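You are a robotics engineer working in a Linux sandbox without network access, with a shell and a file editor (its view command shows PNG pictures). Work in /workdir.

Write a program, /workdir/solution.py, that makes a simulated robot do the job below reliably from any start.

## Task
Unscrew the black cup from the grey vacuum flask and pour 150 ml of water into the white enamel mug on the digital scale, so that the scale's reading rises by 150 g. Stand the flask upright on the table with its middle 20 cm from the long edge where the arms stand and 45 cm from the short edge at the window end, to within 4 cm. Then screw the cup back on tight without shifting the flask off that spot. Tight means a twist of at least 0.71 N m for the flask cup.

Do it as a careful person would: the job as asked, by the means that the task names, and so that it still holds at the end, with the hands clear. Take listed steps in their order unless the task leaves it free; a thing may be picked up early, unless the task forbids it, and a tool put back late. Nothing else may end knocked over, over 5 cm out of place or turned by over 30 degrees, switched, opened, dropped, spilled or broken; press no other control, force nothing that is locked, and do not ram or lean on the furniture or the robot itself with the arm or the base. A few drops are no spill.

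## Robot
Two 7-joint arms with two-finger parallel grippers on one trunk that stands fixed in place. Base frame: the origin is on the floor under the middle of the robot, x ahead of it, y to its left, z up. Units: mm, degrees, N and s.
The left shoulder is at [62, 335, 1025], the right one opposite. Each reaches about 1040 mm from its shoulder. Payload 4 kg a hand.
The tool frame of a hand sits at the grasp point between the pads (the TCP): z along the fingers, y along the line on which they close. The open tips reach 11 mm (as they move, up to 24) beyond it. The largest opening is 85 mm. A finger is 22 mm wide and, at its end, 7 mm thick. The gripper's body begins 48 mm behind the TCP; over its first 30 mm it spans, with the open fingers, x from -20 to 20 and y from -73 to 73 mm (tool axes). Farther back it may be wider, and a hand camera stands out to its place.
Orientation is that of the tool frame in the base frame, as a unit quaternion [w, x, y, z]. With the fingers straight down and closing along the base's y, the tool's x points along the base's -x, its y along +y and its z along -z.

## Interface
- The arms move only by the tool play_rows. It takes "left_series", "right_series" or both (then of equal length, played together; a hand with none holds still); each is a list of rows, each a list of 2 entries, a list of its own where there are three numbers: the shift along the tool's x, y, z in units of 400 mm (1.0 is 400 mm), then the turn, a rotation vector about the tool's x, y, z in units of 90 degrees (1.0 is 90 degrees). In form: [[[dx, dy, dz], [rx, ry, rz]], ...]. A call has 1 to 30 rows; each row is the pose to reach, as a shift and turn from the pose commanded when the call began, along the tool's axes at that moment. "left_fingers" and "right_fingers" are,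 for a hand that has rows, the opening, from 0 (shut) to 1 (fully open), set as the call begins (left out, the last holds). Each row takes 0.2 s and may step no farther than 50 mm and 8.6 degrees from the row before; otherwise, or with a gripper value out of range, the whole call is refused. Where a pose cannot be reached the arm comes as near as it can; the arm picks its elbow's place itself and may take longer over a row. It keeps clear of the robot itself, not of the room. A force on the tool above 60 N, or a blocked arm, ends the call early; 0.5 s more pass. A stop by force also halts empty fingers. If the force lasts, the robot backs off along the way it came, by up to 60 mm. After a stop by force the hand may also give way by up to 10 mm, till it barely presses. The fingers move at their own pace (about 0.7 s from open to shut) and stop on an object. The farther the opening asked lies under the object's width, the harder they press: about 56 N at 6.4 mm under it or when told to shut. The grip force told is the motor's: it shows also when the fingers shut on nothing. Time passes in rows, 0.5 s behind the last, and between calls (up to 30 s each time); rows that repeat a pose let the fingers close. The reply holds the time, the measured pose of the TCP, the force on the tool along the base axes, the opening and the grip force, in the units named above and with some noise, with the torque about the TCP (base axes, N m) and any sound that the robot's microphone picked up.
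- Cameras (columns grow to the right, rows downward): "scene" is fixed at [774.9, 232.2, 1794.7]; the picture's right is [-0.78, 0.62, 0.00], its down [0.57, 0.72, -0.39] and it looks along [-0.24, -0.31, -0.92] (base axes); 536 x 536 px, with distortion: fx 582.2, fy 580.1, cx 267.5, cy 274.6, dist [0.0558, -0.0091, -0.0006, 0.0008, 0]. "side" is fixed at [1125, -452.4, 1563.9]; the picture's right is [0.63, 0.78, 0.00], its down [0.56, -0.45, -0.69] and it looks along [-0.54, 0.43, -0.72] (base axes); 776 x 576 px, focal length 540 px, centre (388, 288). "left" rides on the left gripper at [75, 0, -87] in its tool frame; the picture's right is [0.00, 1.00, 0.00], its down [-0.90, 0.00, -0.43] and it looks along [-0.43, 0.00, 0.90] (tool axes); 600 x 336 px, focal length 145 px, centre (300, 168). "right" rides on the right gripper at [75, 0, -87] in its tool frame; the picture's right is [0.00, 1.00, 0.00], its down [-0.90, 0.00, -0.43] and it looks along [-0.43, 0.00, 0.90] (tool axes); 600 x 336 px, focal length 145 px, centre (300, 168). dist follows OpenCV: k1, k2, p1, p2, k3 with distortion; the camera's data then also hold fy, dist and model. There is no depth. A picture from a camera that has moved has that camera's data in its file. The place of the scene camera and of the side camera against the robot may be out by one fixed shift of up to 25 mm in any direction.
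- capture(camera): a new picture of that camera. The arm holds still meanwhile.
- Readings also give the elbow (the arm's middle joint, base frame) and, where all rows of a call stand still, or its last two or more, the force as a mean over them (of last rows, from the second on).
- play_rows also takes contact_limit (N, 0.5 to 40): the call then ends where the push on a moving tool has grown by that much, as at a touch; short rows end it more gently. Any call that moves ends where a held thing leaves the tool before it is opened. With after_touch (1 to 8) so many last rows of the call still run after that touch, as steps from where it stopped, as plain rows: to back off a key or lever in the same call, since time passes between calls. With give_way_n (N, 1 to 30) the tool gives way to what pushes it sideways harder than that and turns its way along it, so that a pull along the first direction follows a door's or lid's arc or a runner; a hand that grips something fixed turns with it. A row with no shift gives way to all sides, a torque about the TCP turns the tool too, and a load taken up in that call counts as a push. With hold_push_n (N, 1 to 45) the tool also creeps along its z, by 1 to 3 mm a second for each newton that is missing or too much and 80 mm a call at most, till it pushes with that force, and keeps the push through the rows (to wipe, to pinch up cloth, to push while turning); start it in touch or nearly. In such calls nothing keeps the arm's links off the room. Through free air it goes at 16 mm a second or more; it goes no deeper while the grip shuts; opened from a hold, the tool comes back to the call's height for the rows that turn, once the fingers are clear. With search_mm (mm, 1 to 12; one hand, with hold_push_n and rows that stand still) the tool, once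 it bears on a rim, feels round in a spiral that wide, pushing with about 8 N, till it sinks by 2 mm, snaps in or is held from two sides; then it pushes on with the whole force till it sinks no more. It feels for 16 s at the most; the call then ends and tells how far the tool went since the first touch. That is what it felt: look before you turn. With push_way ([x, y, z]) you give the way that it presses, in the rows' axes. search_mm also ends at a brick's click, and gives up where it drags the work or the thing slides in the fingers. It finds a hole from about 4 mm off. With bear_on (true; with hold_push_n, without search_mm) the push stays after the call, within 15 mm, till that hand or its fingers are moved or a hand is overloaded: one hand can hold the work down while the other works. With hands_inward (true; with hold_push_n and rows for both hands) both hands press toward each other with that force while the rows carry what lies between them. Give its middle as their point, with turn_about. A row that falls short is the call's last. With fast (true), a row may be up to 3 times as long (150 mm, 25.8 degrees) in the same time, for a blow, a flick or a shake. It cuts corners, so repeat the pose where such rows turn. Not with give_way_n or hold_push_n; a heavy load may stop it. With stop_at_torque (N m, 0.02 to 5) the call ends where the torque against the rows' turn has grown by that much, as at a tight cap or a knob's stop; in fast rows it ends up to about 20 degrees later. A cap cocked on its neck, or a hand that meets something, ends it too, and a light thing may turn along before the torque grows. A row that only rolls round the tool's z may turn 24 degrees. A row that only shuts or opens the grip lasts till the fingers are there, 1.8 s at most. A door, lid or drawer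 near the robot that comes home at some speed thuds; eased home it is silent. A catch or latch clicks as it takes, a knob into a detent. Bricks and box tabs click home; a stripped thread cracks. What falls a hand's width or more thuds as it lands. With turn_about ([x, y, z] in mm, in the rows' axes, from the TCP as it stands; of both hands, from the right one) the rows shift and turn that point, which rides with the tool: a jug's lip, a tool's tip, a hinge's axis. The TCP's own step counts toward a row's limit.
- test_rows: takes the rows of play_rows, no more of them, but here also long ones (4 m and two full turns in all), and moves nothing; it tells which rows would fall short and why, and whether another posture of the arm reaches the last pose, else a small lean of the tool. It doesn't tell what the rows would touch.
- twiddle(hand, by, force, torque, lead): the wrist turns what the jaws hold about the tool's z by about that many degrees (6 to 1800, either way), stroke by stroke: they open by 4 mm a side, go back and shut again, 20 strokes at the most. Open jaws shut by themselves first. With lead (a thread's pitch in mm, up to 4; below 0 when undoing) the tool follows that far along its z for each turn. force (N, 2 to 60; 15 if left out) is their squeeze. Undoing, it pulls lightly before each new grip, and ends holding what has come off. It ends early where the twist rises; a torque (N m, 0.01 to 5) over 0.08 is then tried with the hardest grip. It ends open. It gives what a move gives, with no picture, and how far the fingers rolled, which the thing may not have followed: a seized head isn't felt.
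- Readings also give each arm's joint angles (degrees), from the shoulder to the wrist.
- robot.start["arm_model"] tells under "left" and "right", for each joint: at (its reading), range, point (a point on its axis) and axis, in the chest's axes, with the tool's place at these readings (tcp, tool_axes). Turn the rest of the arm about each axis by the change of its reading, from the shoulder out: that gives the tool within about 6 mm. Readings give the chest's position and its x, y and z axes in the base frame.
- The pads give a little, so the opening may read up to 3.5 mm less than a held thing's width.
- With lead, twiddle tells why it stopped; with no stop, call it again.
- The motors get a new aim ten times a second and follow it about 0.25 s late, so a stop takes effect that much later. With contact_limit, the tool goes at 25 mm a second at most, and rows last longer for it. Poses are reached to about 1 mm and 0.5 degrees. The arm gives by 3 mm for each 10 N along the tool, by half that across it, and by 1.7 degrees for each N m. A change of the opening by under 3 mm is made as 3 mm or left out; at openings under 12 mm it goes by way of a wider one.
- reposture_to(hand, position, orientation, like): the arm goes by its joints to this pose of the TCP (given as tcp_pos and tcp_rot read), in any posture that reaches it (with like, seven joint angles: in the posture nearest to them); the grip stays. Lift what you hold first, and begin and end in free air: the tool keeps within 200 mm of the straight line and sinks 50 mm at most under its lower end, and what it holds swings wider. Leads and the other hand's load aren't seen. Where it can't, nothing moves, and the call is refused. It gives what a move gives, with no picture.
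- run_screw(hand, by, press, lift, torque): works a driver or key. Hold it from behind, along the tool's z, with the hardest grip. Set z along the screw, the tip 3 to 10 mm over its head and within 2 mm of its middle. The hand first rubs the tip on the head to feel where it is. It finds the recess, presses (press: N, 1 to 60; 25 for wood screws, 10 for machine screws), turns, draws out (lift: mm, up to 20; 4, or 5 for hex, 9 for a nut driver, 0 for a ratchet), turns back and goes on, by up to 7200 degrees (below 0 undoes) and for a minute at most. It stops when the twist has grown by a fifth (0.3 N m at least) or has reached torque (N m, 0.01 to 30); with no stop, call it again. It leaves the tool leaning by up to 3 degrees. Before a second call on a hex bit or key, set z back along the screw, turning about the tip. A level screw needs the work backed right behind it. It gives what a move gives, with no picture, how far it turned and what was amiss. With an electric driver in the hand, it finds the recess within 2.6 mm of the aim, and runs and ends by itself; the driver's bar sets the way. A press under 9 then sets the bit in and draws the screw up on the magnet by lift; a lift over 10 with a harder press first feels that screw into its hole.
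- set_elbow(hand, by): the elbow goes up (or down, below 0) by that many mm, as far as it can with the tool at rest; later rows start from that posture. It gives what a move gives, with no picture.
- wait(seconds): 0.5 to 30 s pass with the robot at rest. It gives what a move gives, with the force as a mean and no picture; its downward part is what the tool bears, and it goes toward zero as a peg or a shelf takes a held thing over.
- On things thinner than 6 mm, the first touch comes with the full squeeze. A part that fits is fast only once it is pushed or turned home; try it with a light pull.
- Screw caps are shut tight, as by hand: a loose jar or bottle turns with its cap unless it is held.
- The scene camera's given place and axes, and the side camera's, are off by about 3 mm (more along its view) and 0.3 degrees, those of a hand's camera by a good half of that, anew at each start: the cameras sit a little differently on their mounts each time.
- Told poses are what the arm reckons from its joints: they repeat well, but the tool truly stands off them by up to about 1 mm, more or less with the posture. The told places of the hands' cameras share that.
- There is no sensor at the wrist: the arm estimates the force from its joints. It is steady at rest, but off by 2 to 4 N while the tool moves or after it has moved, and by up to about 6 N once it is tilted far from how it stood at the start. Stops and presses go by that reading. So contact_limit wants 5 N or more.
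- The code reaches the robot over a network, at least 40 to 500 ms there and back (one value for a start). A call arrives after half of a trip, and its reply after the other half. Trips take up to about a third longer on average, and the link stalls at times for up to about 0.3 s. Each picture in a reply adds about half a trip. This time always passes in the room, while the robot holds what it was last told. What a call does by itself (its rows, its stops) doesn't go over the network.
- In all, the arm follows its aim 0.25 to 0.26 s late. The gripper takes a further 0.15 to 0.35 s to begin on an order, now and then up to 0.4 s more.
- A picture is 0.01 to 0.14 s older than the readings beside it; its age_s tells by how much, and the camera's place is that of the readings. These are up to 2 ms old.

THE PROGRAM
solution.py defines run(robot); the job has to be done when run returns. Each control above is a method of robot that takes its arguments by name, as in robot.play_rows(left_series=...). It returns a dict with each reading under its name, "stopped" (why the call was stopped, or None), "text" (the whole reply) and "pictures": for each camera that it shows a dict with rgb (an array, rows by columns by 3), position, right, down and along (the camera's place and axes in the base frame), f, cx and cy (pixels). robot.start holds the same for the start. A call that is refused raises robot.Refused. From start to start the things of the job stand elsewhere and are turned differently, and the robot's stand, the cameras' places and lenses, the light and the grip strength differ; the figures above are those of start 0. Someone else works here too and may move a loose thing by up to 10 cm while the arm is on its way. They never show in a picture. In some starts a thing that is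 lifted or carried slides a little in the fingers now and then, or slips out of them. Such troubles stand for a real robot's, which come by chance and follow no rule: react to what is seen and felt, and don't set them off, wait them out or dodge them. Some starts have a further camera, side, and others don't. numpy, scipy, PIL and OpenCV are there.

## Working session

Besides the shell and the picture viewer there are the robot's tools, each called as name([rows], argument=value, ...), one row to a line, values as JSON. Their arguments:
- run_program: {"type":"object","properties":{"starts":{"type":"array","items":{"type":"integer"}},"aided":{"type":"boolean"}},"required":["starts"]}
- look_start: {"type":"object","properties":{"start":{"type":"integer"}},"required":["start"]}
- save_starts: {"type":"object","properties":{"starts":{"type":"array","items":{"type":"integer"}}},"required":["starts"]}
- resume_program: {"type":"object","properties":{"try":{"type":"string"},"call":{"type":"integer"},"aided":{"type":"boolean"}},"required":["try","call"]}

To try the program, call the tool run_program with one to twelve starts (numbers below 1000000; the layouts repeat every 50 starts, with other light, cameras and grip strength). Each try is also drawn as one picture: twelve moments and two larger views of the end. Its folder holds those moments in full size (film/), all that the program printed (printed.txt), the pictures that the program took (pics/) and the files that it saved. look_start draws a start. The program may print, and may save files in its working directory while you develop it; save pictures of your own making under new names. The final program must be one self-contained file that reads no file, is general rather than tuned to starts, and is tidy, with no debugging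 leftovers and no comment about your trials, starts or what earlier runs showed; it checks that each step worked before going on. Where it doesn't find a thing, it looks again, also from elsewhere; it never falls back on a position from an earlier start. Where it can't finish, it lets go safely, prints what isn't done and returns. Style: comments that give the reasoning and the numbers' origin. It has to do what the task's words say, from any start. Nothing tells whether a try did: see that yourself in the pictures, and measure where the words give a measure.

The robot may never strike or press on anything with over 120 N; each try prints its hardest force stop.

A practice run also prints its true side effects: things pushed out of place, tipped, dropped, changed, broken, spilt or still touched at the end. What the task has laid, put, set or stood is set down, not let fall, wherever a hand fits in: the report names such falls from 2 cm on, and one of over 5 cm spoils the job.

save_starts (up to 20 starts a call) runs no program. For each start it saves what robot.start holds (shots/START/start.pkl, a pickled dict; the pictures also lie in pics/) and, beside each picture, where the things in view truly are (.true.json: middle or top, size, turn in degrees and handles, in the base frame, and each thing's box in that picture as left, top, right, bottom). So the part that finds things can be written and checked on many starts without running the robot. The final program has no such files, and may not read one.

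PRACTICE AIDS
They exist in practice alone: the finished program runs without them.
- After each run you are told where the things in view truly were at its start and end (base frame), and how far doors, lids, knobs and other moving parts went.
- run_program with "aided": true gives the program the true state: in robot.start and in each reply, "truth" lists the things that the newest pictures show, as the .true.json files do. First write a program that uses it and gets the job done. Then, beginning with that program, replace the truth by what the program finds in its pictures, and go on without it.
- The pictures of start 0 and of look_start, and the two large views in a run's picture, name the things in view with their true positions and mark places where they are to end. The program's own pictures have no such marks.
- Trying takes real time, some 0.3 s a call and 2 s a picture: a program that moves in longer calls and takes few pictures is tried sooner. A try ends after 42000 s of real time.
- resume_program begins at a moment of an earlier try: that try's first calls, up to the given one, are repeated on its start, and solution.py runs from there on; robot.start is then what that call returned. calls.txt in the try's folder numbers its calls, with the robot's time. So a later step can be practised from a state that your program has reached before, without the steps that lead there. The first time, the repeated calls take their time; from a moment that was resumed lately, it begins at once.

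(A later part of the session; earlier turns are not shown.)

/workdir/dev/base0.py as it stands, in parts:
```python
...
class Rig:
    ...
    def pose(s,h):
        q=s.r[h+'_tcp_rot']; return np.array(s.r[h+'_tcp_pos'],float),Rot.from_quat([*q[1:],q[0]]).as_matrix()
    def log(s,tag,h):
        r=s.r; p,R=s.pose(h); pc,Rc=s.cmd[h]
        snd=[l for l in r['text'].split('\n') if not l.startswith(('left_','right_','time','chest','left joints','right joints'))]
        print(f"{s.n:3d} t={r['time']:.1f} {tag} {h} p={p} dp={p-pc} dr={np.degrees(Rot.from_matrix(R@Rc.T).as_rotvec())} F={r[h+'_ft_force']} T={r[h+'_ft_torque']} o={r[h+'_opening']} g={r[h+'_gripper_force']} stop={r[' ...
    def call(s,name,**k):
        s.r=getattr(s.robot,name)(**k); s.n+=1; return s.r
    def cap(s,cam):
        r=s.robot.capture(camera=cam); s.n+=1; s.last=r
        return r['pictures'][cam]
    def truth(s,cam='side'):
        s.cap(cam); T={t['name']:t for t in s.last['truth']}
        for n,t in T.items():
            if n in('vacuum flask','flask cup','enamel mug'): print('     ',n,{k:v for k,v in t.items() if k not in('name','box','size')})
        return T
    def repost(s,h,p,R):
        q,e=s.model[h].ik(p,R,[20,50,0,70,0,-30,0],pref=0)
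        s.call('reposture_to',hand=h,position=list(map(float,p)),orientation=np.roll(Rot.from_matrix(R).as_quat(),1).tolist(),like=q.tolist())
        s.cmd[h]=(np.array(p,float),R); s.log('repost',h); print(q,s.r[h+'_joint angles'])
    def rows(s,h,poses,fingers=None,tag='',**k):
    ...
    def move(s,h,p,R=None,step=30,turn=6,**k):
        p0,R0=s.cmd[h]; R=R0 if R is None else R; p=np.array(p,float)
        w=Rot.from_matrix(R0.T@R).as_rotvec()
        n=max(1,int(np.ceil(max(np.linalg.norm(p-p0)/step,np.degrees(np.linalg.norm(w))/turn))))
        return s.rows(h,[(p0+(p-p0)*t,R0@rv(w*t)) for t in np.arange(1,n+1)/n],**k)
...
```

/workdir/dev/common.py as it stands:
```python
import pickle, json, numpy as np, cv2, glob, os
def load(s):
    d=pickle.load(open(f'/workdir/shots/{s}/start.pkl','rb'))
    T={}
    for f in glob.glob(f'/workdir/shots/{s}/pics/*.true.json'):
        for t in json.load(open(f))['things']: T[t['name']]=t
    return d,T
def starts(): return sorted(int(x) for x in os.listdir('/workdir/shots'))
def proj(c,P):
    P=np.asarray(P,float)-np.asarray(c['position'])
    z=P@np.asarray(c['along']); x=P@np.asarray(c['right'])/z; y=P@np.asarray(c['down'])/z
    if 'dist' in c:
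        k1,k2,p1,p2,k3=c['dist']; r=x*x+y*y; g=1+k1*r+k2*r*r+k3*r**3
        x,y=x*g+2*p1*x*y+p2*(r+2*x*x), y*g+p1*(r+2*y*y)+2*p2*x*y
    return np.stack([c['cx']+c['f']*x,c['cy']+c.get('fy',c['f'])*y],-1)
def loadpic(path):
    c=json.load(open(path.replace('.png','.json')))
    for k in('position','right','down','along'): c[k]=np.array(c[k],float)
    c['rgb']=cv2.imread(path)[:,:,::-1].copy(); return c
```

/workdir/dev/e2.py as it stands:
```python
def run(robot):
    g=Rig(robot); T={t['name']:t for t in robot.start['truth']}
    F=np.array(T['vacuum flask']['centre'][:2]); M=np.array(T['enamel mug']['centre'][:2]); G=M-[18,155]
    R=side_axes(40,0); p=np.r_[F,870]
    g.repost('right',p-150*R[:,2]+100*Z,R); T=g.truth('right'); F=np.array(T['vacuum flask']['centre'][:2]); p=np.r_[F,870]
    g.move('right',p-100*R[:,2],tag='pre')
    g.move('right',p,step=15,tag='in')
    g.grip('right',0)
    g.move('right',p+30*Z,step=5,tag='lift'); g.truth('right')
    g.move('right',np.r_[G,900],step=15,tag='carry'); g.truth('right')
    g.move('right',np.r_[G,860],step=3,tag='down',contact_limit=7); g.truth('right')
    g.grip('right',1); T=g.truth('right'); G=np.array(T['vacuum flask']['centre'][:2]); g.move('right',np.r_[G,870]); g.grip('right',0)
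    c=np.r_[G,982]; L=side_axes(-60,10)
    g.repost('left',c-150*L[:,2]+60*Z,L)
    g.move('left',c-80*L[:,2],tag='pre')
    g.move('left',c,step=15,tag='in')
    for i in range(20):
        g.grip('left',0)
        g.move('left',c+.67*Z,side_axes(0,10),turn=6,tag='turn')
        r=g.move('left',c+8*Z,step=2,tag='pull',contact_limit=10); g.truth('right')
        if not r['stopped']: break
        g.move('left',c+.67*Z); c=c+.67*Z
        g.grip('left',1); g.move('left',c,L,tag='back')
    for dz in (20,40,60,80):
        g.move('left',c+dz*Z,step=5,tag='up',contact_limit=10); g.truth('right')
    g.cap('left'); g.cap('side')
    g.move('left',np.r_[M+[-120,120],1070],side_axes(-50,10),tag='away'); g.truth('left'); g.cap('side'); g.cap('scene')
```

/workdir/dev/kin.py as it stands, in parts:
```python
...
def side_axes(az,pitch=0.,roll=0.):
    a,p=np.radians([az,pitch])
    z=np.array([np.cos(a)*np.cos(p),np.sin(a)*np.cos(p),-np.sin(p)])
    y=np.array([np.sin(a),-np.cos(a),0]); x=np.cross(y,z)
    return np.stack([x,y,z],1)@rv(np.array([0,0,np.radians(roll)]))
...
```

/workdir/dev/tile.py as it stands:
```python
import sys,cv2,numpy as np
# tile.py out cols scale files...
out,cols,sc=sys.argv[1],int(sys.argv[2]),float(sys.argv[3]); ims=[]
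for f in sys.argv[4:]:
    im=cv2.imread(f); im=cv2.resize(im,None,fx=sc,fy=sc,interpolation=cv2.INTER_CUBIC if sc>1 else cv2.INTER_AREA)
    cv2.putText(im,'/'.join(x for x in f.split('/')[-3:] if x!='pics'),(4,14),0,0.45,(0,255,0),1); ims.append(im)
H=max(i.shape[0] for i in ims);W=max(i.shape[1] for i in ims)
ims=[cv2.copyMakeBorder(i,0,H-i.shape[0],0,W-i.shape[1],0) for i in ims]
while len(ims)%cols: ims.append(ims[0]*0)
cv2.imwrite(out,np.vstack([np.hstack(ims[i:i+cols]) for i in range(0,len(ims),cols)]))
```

```bash
cd /workdir; for s in 0 3; do grep -v "enamel" runs/004_start$s/printed.txt | cut -c1-215 | head -48; done
```

```text
  1 t=10.4 repost right p=[ 536.2 -178.6  970. ] dp=[ 0.11 -0.18  0.  ] dr=[-0.06  0.15 -0.31] F=[1.5, -2.5, 2.2] T=[-0.53, -0.16, 0.02] o=85.2 g=0.0 stop=None [] []
[ -11.56   54.68   -0.2   143.     52.88 -101.23   14.7 ] [-13.7, 54.7, -3.1, 143.9, 52.5, -99.2, 16.0]
      vacuum flask {'centre': [651.0, -82.0, 876.0], 'yaw': 178.0, 'tilt': 0, 'foot_top_z': [750.0, 1003.0]}
      flask cup {'centre': [651.0, -82.0, 982.0], 'yaw': 178.0, 'tilt': 0, 'foot_top_z': [949.0, 1015.0]}
  3 t=12.0 pre right p=[ 574.2 -146.1  869.6] dp=[-0.2   0.18 -0.4 ] dr=[ 0.1  -0.05 -0.05] F=[0.0, -3.8, 3.1] T=[-0.63, -0.09, 0.17] o=85.2 g=0.1 stop=None [] []
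  4 t=14.0 in right p=[651.4 -81.7 870.2] dp=[0.4 0.3 0.2] dr=[ 0.03 -0.08  0.02] F=[-0.4, -4.5, 2.9] T=[-0.64, 0.0, 0.07] o=85.2 g=0.1 stop=None [] []
  5 t=15.8 grip right p=[651.  -82.  869.9] dp=[ 0.   0.  -0.1] dr=[-0.   -0.   -0.16] F=[-0.8, -2.6, 2.9] T=[-0.48, -0.17, 0.01] o=73.6 g=55.4 stop=None [] []
  6 t=17.7 lift right p=[650.8 -82.6 899.2] dp=[-0.2 -0.6 -0.8] dr=[ 0.05  0.1  -0.05] F=[0.1, -1.4, -5.1] T=[-0.65, 0.03, -0.07] o=73.6 g=55.3 stop=None [] []
      vacuum flask {'centre': [651.0, -83.0, 906.0], 'yaw': 178.0, 'tilt': 0, 'foot_top_z': [779.0, 1032.0]}
      flask cup {'centre': [651.0, -83.0, 1011.0], 'yaw': 178.0, 'tilt': 0, 'foot_top_z': [978.0, 1044.0]}
  8 t=20.9 carry right p=[ 800.2 -100.3  899.2] dp=[ 0.2 -0.3 -0.8] dr=[ 0.05  0.1  -0.05] F=[0.8, -2.8, -4.4] T=[-0.7, -0.02, 0.21] o=73.6 g=55.2 stop=None [] []
      vacuum flask {'centre': [800.0, -100.0, 906.0], 'yaw': 178.0, 'tilt': 0, 'foot_top_z': [780.0, 1033.0]}
      flask cup {'centre': [801.0, -100.0, 1012.0], 'yaw': 178.0, 'tilt': 0, 'foot_top_z': [978.0, 1045.0]}
 10 t=24.4 down right p=[800.1 -99.9 869.8] dp=[0.1 0.1 9.8] dr=[-0.   -0.   -0.16] F=[-0.2, -3.3, -1.6] T=[-0.64, 0.03, -0.01] o=73.6 g=55.3 stop=stopped in row 14 (right hand): the force on the tool changed by as 
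      vacuum flask {'centre': [800.0, -100.0, 877.0], 'yaw': 178.0, 'tilt': 0, 'foot_top_z': [750.0, 1003.0]}
      flask cup {'centre': [800.0, -100.0, 982.0], 'yaw': 178.0, 'tilt': 0, 'foot_top_z': [949.0, 1015.0]}
 12 t=26.3 grip right p=[800.1 -99.9 869.8] dp=[0. 0. 0.] dr=[0. 0. 0.] F=[1.8, -2.8, 3.1] T=[-0.71, 0.06, 0.04] o=85.2 g=0.0 stop=None [] []
      vacuum flask {'centre': [800.0, -100.0, 876.0], 'yaw': 178.0, 'tilt': 0, 'foot_top_z': [750.0, 1003.0]}
      flask cup {'centre': [800.0, -100.0, 982.0], 'yaw': 178.0, 'tilt': 0, 'foot_top_z': [949.0, 1015.0]}
 14 t=27.3  right p=[800.1 -99.9 869.8] dp=[ 0.1  0.1 -0.2] dr=[0. 0. 0.] F=[1.7, -2.8, 3.1] T=[-0.71, 0.07, 0.03] o=85.2 g=0.0 stop=None [] []
 15 t=29.5 grip right p=[ 800.  -100.   869.9] dp=[ 0.   0.  -0.1] dr=[0. 0. 0.] F=[0.6, -3.9, 4.3] T=[-0.74, 0.04, 0.01] o=73.6 g=55.0 stop=None [] []
 16 t=39.8 repost left p=[ 725.9   28.  1067.7] dp=[-0.24  0.07 -0.35] dr=[ 0.11 -0.23  0.19] F=[-2.0, 0.0, 1.0] T=[0.11, -0.1, 0.03] o=85.2 g=0.1 stop=None [] []
[  4.08  42.5   -0.    90.18  73.18 -58.43 -45.6 ] [2.8, 42.5, -2.2, 90.4, 73.5, -57.1, -44.7]
 17 t=41.2 pre left p=[761.1 -32.1 995.4] dp=[ 0.49 -0.33 -0.49] dr=[ 0.06 -0.1  -0.06] F=[-3.8, 0.1, 2.5] T=[0.19, 0.22, 0.35] o=85.2 g=0.1 stop=None [] []
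 18 t=43.1 in left p=[800.  -99.6 981.8] dp=[ 0.   0.4 -0.2] dr=[ 0.11 -0.03 -0.09] F=[-4.5, 1.1, 1.6] T=[0.44, -0.01, 0.31] o=85.2 g=0.1 stop=None [] []
 19 t=44.9 grip left p=[799.8 -99.3 981.7] dp=[-0.2  0.7 -0.3] dr=[ 0.11 -0.03 -0.09] F=[-5.2, -0.6, 1.7] T=[0.43, 0.06, 0.47] o=72.8 g=54.9 stop=None [] []
 20 t=48.0 turn left p=[ 799.8 -100.   983.5] dp=[-0.2   0.    0.83] dr=[ 0.16 -0.02 -0.01] F=[-1.6, 0.0, 4.2] T=[-0.26, -0.08, 0.13] o=72.8 g=55.2 stop=None [] []
 21 t=49.8 pull left p=[800.3 -99.1 983.3] dp=[ 0.3  0.9 -6.7] dr=[ 0.32  0.14 -0.03] F=[-0.6, -0.6, -2.2] T=[0.06, 0.04, 0.12] o=72.8 g=54.9 stop=stopped in row 4 (left hand): the force on the tool changed by as mu
      vacuum flask {'centre': [800.0, -100.0, 877.0], 'yaw': 178.0, 'tilt': 0, 'foot_top_z': [750.0, 1003.0]}
      flask cup {'centre': [800.0, -100.0, 983.0], 'yaw': -122.0, 'tilt': 0, 'foot_top_z': [949.0, 1016.0]}
 23 t=50.8  left p=[ 800.1 -100.3  983.4] dp=[ 0.1  -0.3   0.73] dr=[ 0.09 -0.    0.07] F=[-1.8, 1.5, -3.4] T=[0.44, -0.23, -0.08] o=72.8 g=55.0 stop=None [] []
 24 t=52.5 grip left p=[ 800.1 -100.8  983.3] dp=[ 0.1  -0.8   0.63] dr=[-0.15 -0.16  0.18] F=[-2.7, -1.2, 1.1] T=[0.1, 0.07, 0.17] o=85.2 g=0.0 stop=None [] []
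 25 t=56.2 back left p=[ 800.1 -100.1  983. ] dp=[ 0.1  -0.1   0.33] dr=[-0.28 -0.11  0.32] F=[-2.8, -0.5, 1.9] T=[0.26, -0.09, 0.35] o=85.2 g=0.1 stop=None [] []
 26 t=58.8 grip left p=[ 799.8 -100.1  982.5] dp=[-0.2  -0.1  -0.17] dr=[-0.31 -0.26 -0.12] F=[-1.2, -0.8, 1.7] T=[0.24, -0.19, 0.22] o=73.2 g=55.8 stop=None [] []
 27 t=61.8 turn left p=[800.5 -99.8 984.3] dp=[0.5  0.2  0.96] dr=[ 0.24 -0.18 -0.1 ] F=[-0.6, 0.7, 1.8] T=[0.81, -0.46, 0.04] o=73.2 g=55.6 stop=None [] []
 28 t=63.2 pull left p=[800.2 -99.4 985.4] dp=[ 0.2   0.6  -5.27] dr=[ 0.16 -0.34 -0.01] F=[1.3, -0.3, -7.3] T=[0.5, -0.39, -0.14] o=73.2 g=55.1 stop=None [] []
      vacuum flask {'centre': [799.0, -100.0, 878.0], 'yaw': 178.0, 'tilt': 0, 'foot_top_z': [751.0, 1005.0]}
      flask cup {'centre': [800.0, -100.0, 985.0], 'yaw': -61.0, 'tilt': 0, 'foot_top_z': [951.0, 1018.0]}
 30 t=64.7 up left p=[800.6 -98.7 991. ] dp=[  0.6    1.3  -11.67] dr=[ 0.32 -0.34 -0.03] F=[2.3, 1.6, -12.8] T=[0.0, -0.62, -0.06] o=73.2 g=55.2 stop=None [] []
      vacuum flask {'centre': [800.0, -99.0, 884.0], 'yaw': 178.0, 'tilt': 0, 'foot_top_z': [757.0, 1010.0]}
      flask cup {'centre': [800.0, -99.0, 990.0], 'yaw': -61.0, 'tilt': 0, 'foot_top_z': [957.0, 1024.0]}
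 32 t=66.3 up left p=[801.  -99.  995.8] dp=[  1.     1.   -26.87] dr=[ 0.89 -0.02  0.  ] F=[2.8, -0.3, -17.6] T=[-0.14, -0.51, 0.03] o=73.2 g=55.6 stop=None [] []
      vacuum flask {'centre': [800.0, -98.0, 888.0], 'yaw': 178.0, 'tilt': 1, 'foot_top_z': [761.0, 1015.0]}
      flask cup {'centre': [800.0, -100.0, 995.0], 'yaw': -61.0, 'tilt': 1, 'foot_top_z': [961.0, 1029.0]}
 34 t=68.6 up left p=[ 800.6 -100.9  994.3] dp=[  0.6   -0.9  -48.37] dr=[1.79 0.14 0.01] F=[-2.0, 0.0, -3.9] T=[0.02, 0.4, 0.07] o=73.2 g=55.6 stop=stopped in row 5 (left hand): the arm was blocked; the commanded p
      vacuum flask {'centre': [800.0, -98.0, 888.0], 'yaw': 178.0, 'tilt': 2, 'foot_top_z': [760.0, 1016.0]}
      flask cup {'centre': [800.0, -101.0, 995.0], 'yaw': -61.0, 'tilt': 2, 'foot_top_z': [960.0, 1029.0]}
 36 t=70.2 up left p=[ 801.3  -99.5 1001.7] dp=[  1.3    0.5  -60.97] dr=[ 0.01 -0.16  0.16] F=[-2.6, 0.5, -5.7] T=[-0.11, -0.19, 0.15] o=73.2 g=55.1 stop=stopped in row 4 (left hand): the force on the tool changed 
  1 t=11.6 repost right p=[ 598.  -256.5  969.8] dp=[-0.09 -0.08 -0.2 ] dr=[-0.17 -0.24 -0.23] F=[0.9, -1.4, 0.1] T=[0.11, 0.0, 0.43] o=85.3 g=0.1 stop=None [] []
[-22.8   51.89   0.   128.97  62.82 -90.39   0.77] [-24.4, 52.1, -2.2, 129.1, 62.8, -89.0, 2.1]
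      vacuum flask {'centre': [713.0, -160.0, 876.0], 'yaw': 133.0, 'tilt': 0, 'foot_top_z': [750.0, 1003.0]}
      flask cup {'centre': [713.0, -160.0, 982.0], 'yaw': 133.0, 'tilt': 0, 'foot_top_z': [949.0, 1015.0]}
  3 t=14.2 pre right p=[ 636.4 -224.2  870. ] dp=[0.   0.08 0.  ] dr=[-0.03  0.08  0.02] F=[2.0, -0.1, -1.7] T=[0.18, -0.08, 0.34] o=85.3 g=0.1 stop=None [] []
  4 t=16.6 in right p=[ 713.5 -160.1  870. ] dp=[ 0.5 -0.1  0. ] dr=[0.   0.   0.05] F=[0.7, -0.3, -0.8] T=[0.07, -0.03, 0.16] o=85.3 g=0.0 stop=None [] []
  5 t=19.1 grip right p=[ 712.8 -160.5  869.9] dp=[-0.2 -0.5 -0.1] dr=[-0.   -0.   -0.16] F=[0.3, 0.5, -0.5] T=[0.14, -0.03, 0.04] o=73.4 g=56.5 stop=None [] []
  6 t=21.3 lift right p=[ 712.7 -160.   899.1] dp=[-0.3  0.  -0.9] dr=[0.   0.   0.05] F=[0.7, -0.3, -8.3] T=[0.18, 0.03, 0.17] o=73.4 g=56.5 stop=None [] []
      vacuum flask {'centre': [713.0, -159.0, 906.0], 'yaw': 133.0, 'tilt': 0, 'foot_top_z': [779.0, 1032.0]}
      flask cup {'centre': [713.0, -159.0, 1011.0], 'yaw': 133.0, 'tilt': 0, 'foot_top_z': [978.0, 1044.0]}
  8 t=25.8 carry right p=[ 850.4 -100.8  899.7] dp=[ 0.4 -0.8 -0.3] dr=[-0.  -0.   0.2] F=[0.4, 0.2, -8.1] T=[0.12, 0.16, 0.21] o=73.4 g=56.3 stop=None [] []
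      vacuum flask {'centre': [850.0, -100.0, 907.0], 'yaw': 133.0, 'tilt': 0, 'foot_top_z': [780.0, 1033.0]}
      flask cup {'centre': [850.0, -100.0, 1012.0], 'yaw': 133.0, 'tilt': 0, 'foot_top_z': [979.0, 1045.0]}
 10 t=30.4 down right p=[ 850.6 -100.5  870. ] dp=[ 0.6 -0.5 10. ] dr=[-0.03  0.08  0.02] F=[-0.6, -0.3, -4.3] T=[0.25, -0.1, 0.2] o=73.4 g=56.6 stop=stopped in row 14 (right hand): the force on the tool changed by 
      vacuum flask {'centre': [851.0, -100.0, 877.0], 'yaw': 133.0, 'tilt': 0, 'foot_top_z': [750.0, 1003.0]}
      flask cup {'centre': [851.0, -100.0, 982.0], 'yaw': 133.0, 'tilt': 0, 'foot_top_z': [949.0, 1015.0]}
 12 t=33.2 grip right p=[ 849.4 -100.4  869.9] dp=[-1.2  0.1 -0.1] dr=[ 0.03 -0.08  0.03] F=[1.2, 0.7, 0.2] T=[0.05, 0.11, 0.26] o=85.3 g=0.1 stop=None [] []
      vacuum flask {'centre': [851.0, -100.0, 876.0], 'yaw': 133.0, 'tilt': 0, 'foot_top_z': [750.0, 1003.0]}
      flask cup {'centre': [851.0, -100.0, 982.0], 'yaw': 133.0, 'tilt': 0, 'foot_top_z': [949.0, 1015.0]}
 14 t=35.3  right p=[ 850.4 -100.1  869.8] dp=[-0.6 -0.1 -0.2] dr=[ 0.03 -0.08  0.03] F=[1.2, 0.1, -0.4] T=[0.16, 0.05, 0.29] o=85.3 g=0.1 stop=None [] []
 15 t=38.2 grip right p=[ 850.2 -100.2  869.8] dp=[-0.8 -0.2 -0.2] dr=[ 0.03 -0.08  0.03] F=[0.8, -1.5, 1.1] T=[0.26, -0.04, 0.41] o=73.4 g=57.0 stop=None [] []
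 16 t=49.5 repost left p=[ 776.8   28.  1068.9] dp=[-0.34  0.07  0.85] dr=[-0.05 -0.12 -0.16] F=[1.2, -1.1, -5.4] T=[-0.53, -0.38, -0.02] o=85.3 g=0.1 stop=None [] []
[  3.76  47.84  -0.    78.23  77.48 -57.   -53.25] [2.8, 48.0, -1.6, 78.0, 78.3, -56.4, -53.1]
 17 t=51.5 pre left p=[811.7 -32.2 995.8] dp=[ 0.09 -0.43 -0.09] dr=[-0.13 -0.08 -0.23] F=[1.4, -0.5, -5.2] T=[-0.48, -0.31, 0.06] o=85.3 g=0.1 stop=None [] []
 18 t=53.8 in left p=[850.5 -99.6 981.8] dp=[-0.5  0.4 -0.2] dr=[-0.13 -0.08 -0.23] F=[0.6, 0.4, -5.3] T=[-0.55, -0.41, -0.04] o=85.3 g=0.0 stop=None [] []
 19 t=56.7 grip left p=[850.6 -99.2 982. ] dp=[-0.4  0.8  0. ] dr=[-0.05  0.06 -0.22] F=[-2.4, 1.9, -5.0] T=[-0.65, -0.36, 0.06] o=73.1 g=57.4 stop=None [] []
 20 t=60.2 turn left p=[ 849.  -100.7  983.2] dp=[-2.   -0.7   0.53] dr=[-0.09  0.39 -0.07] F=[-1.2, 1.3, -2.6] T=[0.18, -0.52, -0.09] o=73.1 g=57.5 stop=None [] []
 21 t=62.5 pull left p=[849.7 -99.8 983.7] dp=[-1.3  0.2 -6.3] dr=[-0.16  0.46  0.01] F=[1.3, -0.7, -5.2] T=[-0.14, -0.61, 0.16] o=73.1 g=57.2 stop=stopped in row 4 (left hand): the force on the tool changed by as m
      vacuum flask {'centre': [848.0, -101.0, 877.0], 'yaw': 143.0, 'tilt': 1, 'foot_top_z': [750.0, 1005.0]}
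      flask cup {'centre': [851.0, -100.0, 983.0], 'yaw': -167.0, 'tilt': 1, 'foot_top_z': [949.0, 1017.0]}
 23 t=64.4  left p=[ 851.  -100.5  983.7] dp=[ 0.   -0.5   1.03] dr=[ 0.16 -0.07 -0.01] F=[-4.5, -0.2, -1.7] T=[-0.33, 0.37, 0.21] o=73.1 g=57.6 stop=None [] []
 24 t=67.2 grip left p=[ 849.9 -100.3  983.6] dp=[-1.1  -0.3   0.93] dr=[ 0.01 -0.07  0.16] F=[1.3, -1.4, -3.7] T=[0.05, -0.3, 0.19] o=85.0 g=0.1 stop=None [] []
 25 t=70.6 back left p=[ 851.9 -100.3  982.8] dp=[ 0.9  -0.3   0.13] dr=[ 0.29 -0.51 -0.21] F=[1.0, -1.5, -5.0] T=[-0.48, -0.44, 0.08] o=85.0 g=0.0 stop=None [] []
 26 t=73.1 grip left p=[ 851.8 -100.4  982.8] dp=[ 0.8  -0.4   0.13] dr=[ 0.2  -0.37 -0.01] F=[-1.1, -0.2, -4.7] T=[-0.4, -0.3, -0.09] o=72.7 g=56.7 stop=None [] []
 27 t=76.4 turn left p=[852.1 -98.5 984. ] dp=[1.1  1.5  0.66] dr=[ 1.06  0.23 -0.01] F=[-1.5, 1.4, -2.9] T=[0.44, -0.31, 0.11] o=72.7 g=56.9 stop=None [] []
 28 t=78.7 pull left p=[852.6 -99.8 984.6] dp=[ 1.6   0.2  -6.07] dr=[ 0.65  0.14 -0.06] F=[0.5, -0.2, -9.8] T=[0.02, -0.28, 0.34] o=72.7 g=56.4 stop=stopped in row 4 (left hand): the force on the tool changed by as
      vacuum flask {'centre': [850.0, -102.0, 878.0], 'yaw': 143.0, 'tilt': 2, 'foot_top_z': [750.0, 1006.0]}
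      flask cup {'centre': [852.0, -99.0, 985.0], 'yaw': -104.0, 'tilt': 2, 'foot_top_z': [950.0, 1019.0]}
 30 t=80.6  left p=[851.5 -99.8 983.8] dp=[0.5  0.2  0.46] dr=[-0.   -0.57 -0.  ] F=[2.4, 1.2, -6.0] T=[0.16, -0.27, 0.26] o=72.7 g=56.2 stop=None [] []
 31 t=82.5 grip left p=[ 850.5 -100.6  984.6] dp=[-0.5  -0.6   1.26] dr=[-0.41 -0.65 -0.05] F=[1.0, -0.1, -3.3] T=[0.03, -0.3, 0.04] o=85.3 g=0.0 stop=None [] []
 32 t=85.8 back left p=[ 850.2 -100.5  984.1] dp=[-0.8  -0.5   0.76] dr=[-0.32 -0.44 -0.06] F=[1.2, -0.1, -4.3] T=[-0.47, -0.31, -0.05] o=85.3 g=0.0 stop=None [] []
 33 t=87.9 grip left p=[ 850.6 -100.1  984.3] dp=[-0.4  -0.1   0.96] dr=[-0.48 -0.54 -0.14] F=[1.2, -1.1, -4.9] T=[-0.62, -0.34, -0.01] o=73.4 g=56.9 stop=None [] []
 34 t=91.0 turn left p=[851.  -99.4 985.4] dp=[0.   0.6  1.39] dr=[ 0.01 -0.18  0.16] F=[2.4, -1.7, -1.8] T=[0.38, -0.13, 0.3] o=73.4 g=56.9 stop=None [] []
 35 t=92.7 pull left p=[851.  -99.7 988.5] dp=[ 0.    0.3  -2.84] dr=[ 0.1  -0.51  0.24] F=[3.4, 1.8, -8.3] T=[0.14, -0.37, 0.24] o=73.4 g=55.8 stop=None [] []
      vacuum flask {'centre': [850.0, -102.0, 881.0], 'yaw': 143.0, 'tilt': 1, 'foot_top_z': [753.0, 1008.0]}
      flask cup {'centre': [851.0, -100.0, 988.0], 'yaw': -44.0, 'tilt': 1, 'foot_top_z': [954.0, 1022.0]}
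 37 t=95.0 up left p=[ 850.7 -100.   990.5] dp=[ -0.3    0.   -12.84] dr=[ 0.66 -0.34  0.1 ] F=[3.1, -1.0, -17.4] T=[0.44, -0.38, 0.15] o=73.1 g=56.1 stop=None [] []
      vacuum flask {'centre': [850.0, -101.0, 882.0], 'yaw': 143.0, 'tilt': 1, 'foot_top_z': [755.0, 1009.0]}
```

```bash
cd /workdir/dev; python3 - <<'E'
s=open('e2.py').read()
s=s.replace("""        r=g.move('left',c+8*Z,step=2,tag='pull',contact_limit=10); g.truth('right')
        if not r['stopped']: break
""","""        d0=g.pose('left')[0][2]-g.pose('right')[0][2]
        r=g.move('left',c+6*Z,step=2,tag='pull'); g.log('    ','right'); d1=g.pose('left')[0][2]-g.pose('right')[0][2]; print('   STROKE',i,d1-d0)
        if i%3==0: g.truth('right')
        if d1-d0>3.5:
            r=g.move('left',c+12*Z,step=2,tag='pull2'); g.log('    ','right'); d1=g.pose('left')[0][2]-g.pose('right')[0][2]; print('   STROKE',i,d1-d0); g.truth('right')
            if d1-d0>8: break
""").replace("""tag='back')
    for dz""","""tag='back')
    else: return
    for dz""").replace(",tag='up',contact_limit=10",",tag='up'")
open('e2.py','w').write(s)
E
cat kin.py base0.py e2.py > ../solution.py
```

```text
(no output)
```

run_program(starts=[0], aided=true)

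```text
start 0: the program ran to its end; ended at 127 s after 69 calls; force stops 0; side effects: flask is still touched; flask/cap is still touched; picture: runs/005_start0/film.png
truly, at the start (base frame, mm): vacuum flask middle [651.0, -82.0, 876.0], turned 178.0 degrees; enamel mug middle [818.0, 55.0, 808.0], turned -90.0 degrees; work table front top [760.0, -50.0, 750.0], turned -90.0 degrees; flask cup middle [651.0, -82.0, 982.0], turned 178.0 degrees
truly, at the end (base frame, mm): vacuum flask middle [800.0, -100.0, 877.0], turned 177.0 degrees; enamel mug middle [818.0, 55.0, 808.0], turned -90.0 degrees; work table front top [760.0, -50.0, 750.0], turned -90.0 degrees; flask cup middle [698.0, 175.0, 1069.0], turned 131.0 degrees; digital scale tare button middle [714.0, 15.0, 769.0], slid to -0.0 (shut 0.0, open 2.0); digital scale middle [800.0, 70.0, 759.0], turned -90.0 degrees; counting tub middle [1000.0, -250.0, 775.0], turned -87.0 degrees; rag middle [839.0, -380.0, 751.0], its own corners [[786.0, -307.0, 751.0], [795.0, -456.0, 751.0], [799.0, -459.0, 753.0], [786.0, -310.0, 753.0]], 53% lying open; marker pen middle [675.0, -370.0, 759.0], turned -70.0 degrees; heaped strip middle [932.0, 223.0, 755.0], turned 1.0 degrees; heaped strip middle [928.0, 235.0, 756.0], turned -38.0 degrees; heaped strip middle [935.0, 232.0, 751.0], turned -60.0 degrees; heaped strip middle [940.0, 234.0, 753.0], turned -38.0 degrees; heaped strip middle [872.0, 305.0, 756.0], turned -54.0 degrees; heaped strip middle [931.0, 242.0, 755.0], turned -48.0 degrees; heaped strip middle [838.0, 351.0, 758.0], turned -58.0 degrees
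truly, parts that move: digital scale tare button slides from 0 (shut) to 2 (open) mm: -0 at the start, -0 to -0 on the way, -0 at the end
0.1] T=[-0.07, -0.03, 0.05] o=71.6 g=55.0 stop=None [] []
      vacuum flask {'centre': [800.0, -100.0, 877.0], 'yaw': 177.0, 'tilt': 0, 'foot_top_z': [750.0, 1003.0]}
      enamel mug {'centre': [818.0, 55.0, 808.0], 'yaw': -90.0, 'tilt': 0, 'foot_top_z': [768.0, 848.0], 'handles': [[818.0, -2.0, 819.0]]}
      flask cup {'centre': [799.0, -101.0, 1004.0], 'yaw': -179.0, 'tilt': 0, 'foot_top_z': [971.0, 1038.0]}
 58 t=119.0 up left p=[ 800.2 -100.1 1025.1] dp=[ 0.2  -0.1  -0.25] dr=[-0.   -0.02 -0.  ] F=[-1.9, 0.2, 0.3] T=[-0.16, 0.12, -0.12] o=71.6 g=55.4 stop=None [] []
      vacuum flask {'centre': [800.0, -100.0, 877.0], 'yaw': 177.0, 'tilt': 0, 'foot_top_z': [750.0, 1003.0]}
      enamel mug {'centre': [818.0, 55.0, 808.0], 'yaw': -90.0, 'tilt': 0, 'foot_top_z': [768.0, 848.0], 'handles': [[818.0, -2.0, 819.0]]}
      flask cup {'centre': [800.0, -101.0, 1024.0], 'yaw': -179.0, 'tilt': 0, 'foot_top_z': [991.0, 1058.0]}
 60 t=120.6 up left p=[ 800.3  -99.9 1045.5] dp=[0.3  0.1  0.15] dr=[-0.    0.14 -0.  ] F=[-1.6, -1.1, -0.7] T=[0.05, 0.03, 0.15] o=71.6 g=55.2 stop=None [] []
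      vacuum flask {'centre': [800.0, -100.0, 877.0], 'yaw': 177.0, 'tilt': 0, 'foot_top_z': [750.0, 1003.0]}
      enamel mug {'centre': [818.0, 55.0, 808.0], 'yaw': -90.0, 'tilt': 0, 'foot_top_z': [768.0, 848.0], 'handles': [[818.0, -2.0, 819.0]]}
      flask cup {'centre': [800.0, -101.0, 1045.0], 'yaw': -179.0, 'tilt': 0, 'foot_top_z': [1011.0, 1078.0]}
 62 t=122.3 up left p=[ 800.4  -99.8 1065.6] dp=[0.4  0.2  0.25] dr=[-0.   -0.02 -0.  ] F=[-1.7, -1.4, -1.1] T=[-0.09, -0.12, 0.04] o=71.6 g=55.1 stop=None [] []
      vacuum flask {'centre': [800.0, -100.0, 877.0], 'yaw': 177.0, 'tilt': 0, 'foot_top_z': [750.0, 1003.0]}
      enamel mug {'centre': [818.0, 55.0, 808.0], 'yaw': -90.0, 'tilt': 0, 'foot_top_z': [768.0, 848.0], 'handles': [[818.0, -2.0, 819.0]]}
      flask cup {'centre': [800.0, -101.0, 1065.0], 'yaw': -179.0, 'tilt': 0, 'foot_top_z': [1031.0, 1098.0]}
 66 t=126.1 away left p=[ 697.6  174.2 1070.4] dp=[-0.4 -0.8  0.4] dr=[-0.25 -0.13 -0.03] F=[-3.8, -1.2, 1.6] T=[0.15, 0.06, 0.39] o=71.6 g=55.3 stop=None [] []
      vacuum flask {'centre': [800.0, -100.0, 877.0], 'yaw': 177.0, 'tilt': 0, 'foot_top_z': [750.0, 1003.0]}
      enamel mug {'centre': [818.0, 55.0, 808.0], 'yaw': -90.0, 'tilt': 0, 'foot_top_z': [768.0, 848.0], 'handles': [[818.0, -2.0, 819.0]]}
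      flask cup {'centre': [698.0, 175.0, 1070.0], 'yaw': 131.0, 'tilt': 0, 'foot_top_z': [1037.0, 1103.0]}
```

```bash
cd /workdir; grep  "STROKE\|cup\|vacuum\|up left" runs/005_start0/printed.txt | cut -c1-150 | tail -n +11; ls runs/005_start0/pics/*.png | tail -12; tail -3 runs/005_start0/calls.txt
```

```text
   STROKE 0 0.1999999999999318
      vacuum flask {'centre': [800.0, -100.0, 877.0], 'yaw': 178.0, 'tilt': 0, 'foot_top_z': [750.0, 1003.0]}
      flask cup {'centre': [800.0, -100.0, 983.0], 'yaw': -122.0, 'tilt': 0, 'foot_top_z': [949.0, 1016.0]}
   STROKE 1 0.10000000000002274
   STROKE 2 0.0
   STROKE 3 -0.10000000000002274
      vacuum flask {'centre': [800.0, -100.0, 878.0], 'yaw': 178.0, 'tilt': 0, 'foot_top_z': [751.0, 1004.0]}
      flask cup {'centre': [800.0, -100.0, 986.0], 'yaw': 60.0, 'tilt': 0, 'foot_top_z': [953.0, 1019.0]}
   STROKE 4 0.20000000000004547
   STROKE 5 3.800000000000068
   STROKE 5 10.299999999999955
      vacuum flask {'centre': [800.0, -100.0, 877.0], 'yaw': 177.0, 'tilt': 0, 'foot_top_z': [750.0, 1003.0]}
      flask cup {'centre': [800.0, -101.0, 997.0], 'yaw': -179.0, 'tilt': 0, 'foot_top_z': [963.0, 1030.0]}
 56 t=117.2 up left p=[ 800.3 -100.2 1005.4] dp=[ 0.3  -0.2   0.05] dr=[-0.   -0.02 -0.  ] F=[-2.4, -1.5, -0.1] T=[-0.07, -0.03, 0.05] o=71.6 g=55.0 s
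      vacuum flask {'centre': [800.0, -100.0, 877.0], 'yaw': 177.0, 'tilt': 0, 'foot_top_z': [750.0, 1003.0]}
      flask cup {'centre': [799.0, -101.0, 1004.0], 'yaw': -179.0, 'tilt': 0, 'foot_top_z': [971.0, 1038.0]}
 58 t=119.0 up left p=[ 800.2 -100.1 1025.1] dp=[ 0.2  -0.1  -0.25] dr=[-0.   -0.02 -0.  ] F=[-1.9, 0.2, 0.3] T=[-0.16, 0.12, -0.12] o=71.6 g=55.4 sto
      vacuum flask {'centre': [800.0, -100.0, 877.0], 'yaw': 177.0, 'tilt': 0, 'foot_top_z': [750.0, 1003.0]}
      flask cup {'centre': [800.0, -101.0, 1024.0], 'yaw': -179.0, 'tilt': 0, 'foot_top_z': [991.0, 1058.0]}
 60 t=120.6 up left p=[ 800.3  -99.9 1045.5] dp=[0.3  0.1  0.15] dr=[-0.    0.14 -0.  ] F=[-1.6, -1.1, -0.7] T=[0.05, 0.03, 0.15] o=71.6 g=55.2 stop=N
      vacuum flask {'centre': [800.0, -100.0, 877.0], 'yaw': 177.0, 'tilt': 0, 'foot_top_z': [750.0, 1003.0]}
      flask cup {'centre': [800.0, -101.0, 1045.0], 'yaw': -179.0, 'tilt': 0, 'foot_top_z': [1011.0, 1078.0]}
 62 t=122.3 up left p=[ 800.4  -99.8 1065.6] dp=[0.4  0.2  0.25] dr=[-0.   -0.02 -0.  ] F=[-1.7, -1.4, -1.1] T=[-0.09, -0.12, 0.04] o=71.6 g=55.1 stop
      vacuum flask {'centre': [800.0, -100.0, 877.0], 'yaw': 177.0, 'tilt': 0, 'foot_top_z': [750.0, 1003.0]}
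      flask cup {'centre': [800.0, -101.0, 1065.0], 'yaw': -179.0, 'tilt': 0, 'foot_top_z': [1031.0, 1098.0]}
      vacuum flask {'centre': [800.0, -100.0, 877.0], 'yaw': 177.0, 'tilt': 0, 'foot_top_z': [750.0, 1003.0]}
      flask cup {'centre': [698.0, 175.0, 1070.0], 'yaw': 131.0, 'tilt': 0, 'foot_top_z': [1037.0, 1103.0]}
runs/005_start0/pics/028_right.png
runs/005_start0/pics/054_right.png
runs/005_start0/pics/072_right.png
runs/005_start0/pics/074_right.png
runs/005_start0/pics/076_right.png
runs/005_start0/pics/078_right.png
runs/005_start0/pics/081_right.png
runs/005_start0/pics/082_left.png
runs/005_start0/pics/083_side.png
runs/005_start0/pics/085_left.png
runs/005_start0/pics/086_side.png
runs/005_start0/pics/087_scene.png
67 126.3 s capture
68 126.5 s capture
69 126.7 s capture
```

```bash
cd /workdir; P=runs/005_start0/pics; python3 dev/tile.py dev/z.png 3 1 $P/028_right.png $P/074_right.png $P/076_right.png $P/081_right.png $P/082_left.png $P/085_left.png; cd dev; python3 - <<'E'
from common import *
a=cv2.imread('z.png'); P='../runs/005_start0/pics/'; o=[]
for n in ('083_side','086_side','087_scene'):
    c=loadpic(P+n+'.png'); u,v=proj(c,[800,-100,990]); o.append(cv2.resize(cv2.getRectSubPix(c['rgb'],(120,100),(u,v)),(600,500),interpolation=cv2.INTER_CUBIC)[:,:,::-1])
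cv2.imwrite('z.png',np.vstack([a,np.hstack(o)]))
E
```

```text
(no output)
```

View /workdir/dev/z.png

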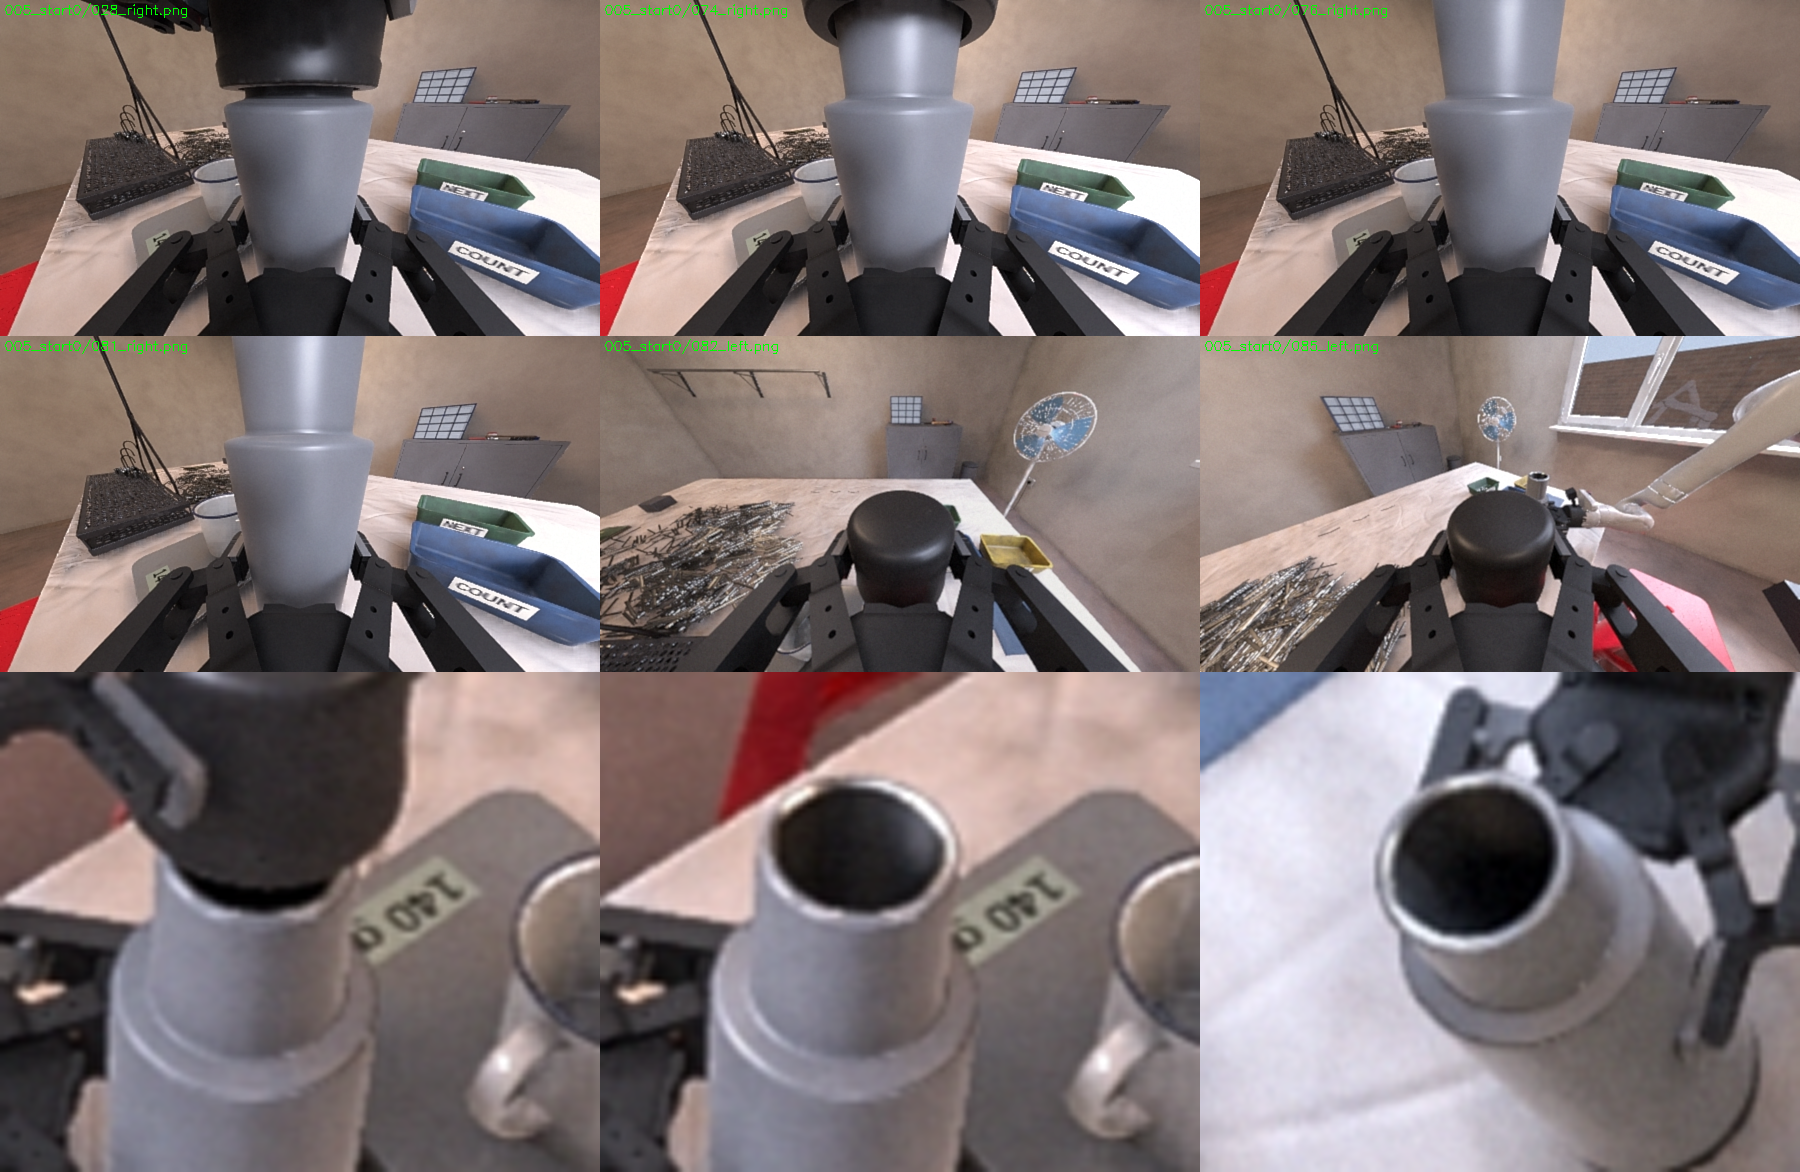

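```bash
cd /workdir/dev; sed -i 's/^        print(f"{s.n:3d}/        P(f"{s.n:3d}/; s/: print(.     .,n,/: P("     ",n,/; s/; print(q,s.r/; P(q,s.r/' base0.py; cat >> base0.py <<'E'
def P(*a):
    with open('log.txt','a') as f: print(*a,file=f)
E
cat > e3.py <<'E'
def pour_pose(M,th,az=5,s=12,grip=120):
    R=side_axes(az,0,-th); t=np.radians(th); d=np.array([-np.sin(np.radians(az)),np.cos(np.radians(az)),0])
    zl=max(750+20+253*np.cos(t)+9*np.sin(t),848+15+50/np.tan(max(t,1.0)))
    back=s+max(0,55-th)/55*110
    lip=np.r_[M,zl]-back*d
    return lip-(253-grip)*R[:,0]+29*R[:,1],R
def run(robot):
    g=Rig(robot); P(list(robot.start)); M=np.array([818,55.])
    L=side_axes(-60,55); D=np.array([714,70,768.])
    cam=D-175*(L[:,2]*np.cos(.1)-L[:,0]*np.sin(.1))+10*Z
    g.move('left',cam-L@[75,0,-87],L,tag='look'); g.cap('left'); P(g.last['truth'])
    p,R=g.cmd['right']; g.move('right',p+20*Z,step=5)
    g.move('right',*pour_pose(M,0),step=8,turn=4)
    g.rows('right',[pour_pose(M,t) for t in range(2,51,2)],tag='tilt'); g.cap('side'); g.cap('right')
    for th in np.arange(52,84,1.):
        g.rows('right',[pour_pose(M,th)],tag=f'th {th}'); g.cap('left')
        if th>=60: g.call('wait',seconds=1); g.cap('left')
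        if th%4==0: g.truth('side'); g.cap('scene')
    P(g.last['truth'])
    g.rows('right',[pour_pose(M,t) for t in range(80,-1,-4)],tag='tilt'); g.cap('left')
E
cat kin.py base0.py e3.py > ../solution.py
```

```text
(no output)
```

resume_program(try="005_start0", call=66, aided=true)

```text
start 0: the program ran to its end; ended at 227 s after 137 calls; force stops 0; side effects: flask is still touched; flask/cap is still touched; picture: runs/006_start0/film.png
truly, at the start (base frame, mm): vacuum flask middle [651.0, -82.0, 876.0], turned 178.0 degrees; enamel mug middle [818.0, 55.0, 808.0], turned -90.0 degrees; work table front top [760.0, -50.0, 750.0], turned -90.0 degrees; flask cup middle [651.0, -82.0, 982.0], turned 178.0 degrees
truly, at the end (base frame, mm): vacuum flask middle [830.0, -96.0, 897.0], turned 136.0 degrees; enamel mug middle [818.0, 55.0, 808.0], turned -90.0 degrees; work table front top [760.0, -50.0, 750.0], turned -90.0 degrees; flask cup middle [666.0, 156.0, 816.0], turned 122.0 degrees; digital scale tare button middle [714.0, 15.0, 769.0], slid to -0.0 (shut 0.0, open 2.0); digital scale middle [800.0, 70.0, 759.0], turned -90.0 degrees; counting tub middle [1000.0, -250.0, 775.0], turned -87.0 degrees; heaped strip middle [872.0, 305.0, 756.0], turned -54.0 degrees; heaped strip middle [838.0, 351.0, 758.0], turned -58.0 degrees; heaped strip middle [878.0, 309.0, 758.0], turned -36.0 degrees; heaped strip middle [873.0, 320.0, 751.0], turned -52.0 degrees; heaped strip middle [865.0, 331.0, 756.0], turned -30.0 degrees; heaped strip middle [882.0, 314.0, 756.0], turned 56.0 degrees; heaped strip middle [878.0, 326.0, 760.0], turned -15.0 degrees; heaped strip middle [875.0, 328.0, 752.0], turned -43.0 degrees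; heaped strip middle [928.0, 235.0, 756.0], turned -38.0 degrees
truly, parts that move: digital scale tare button slides from 0 (shut) to 2 (open) mm: -0 at the start, -0 to -0 on the way, -0 at the end
```

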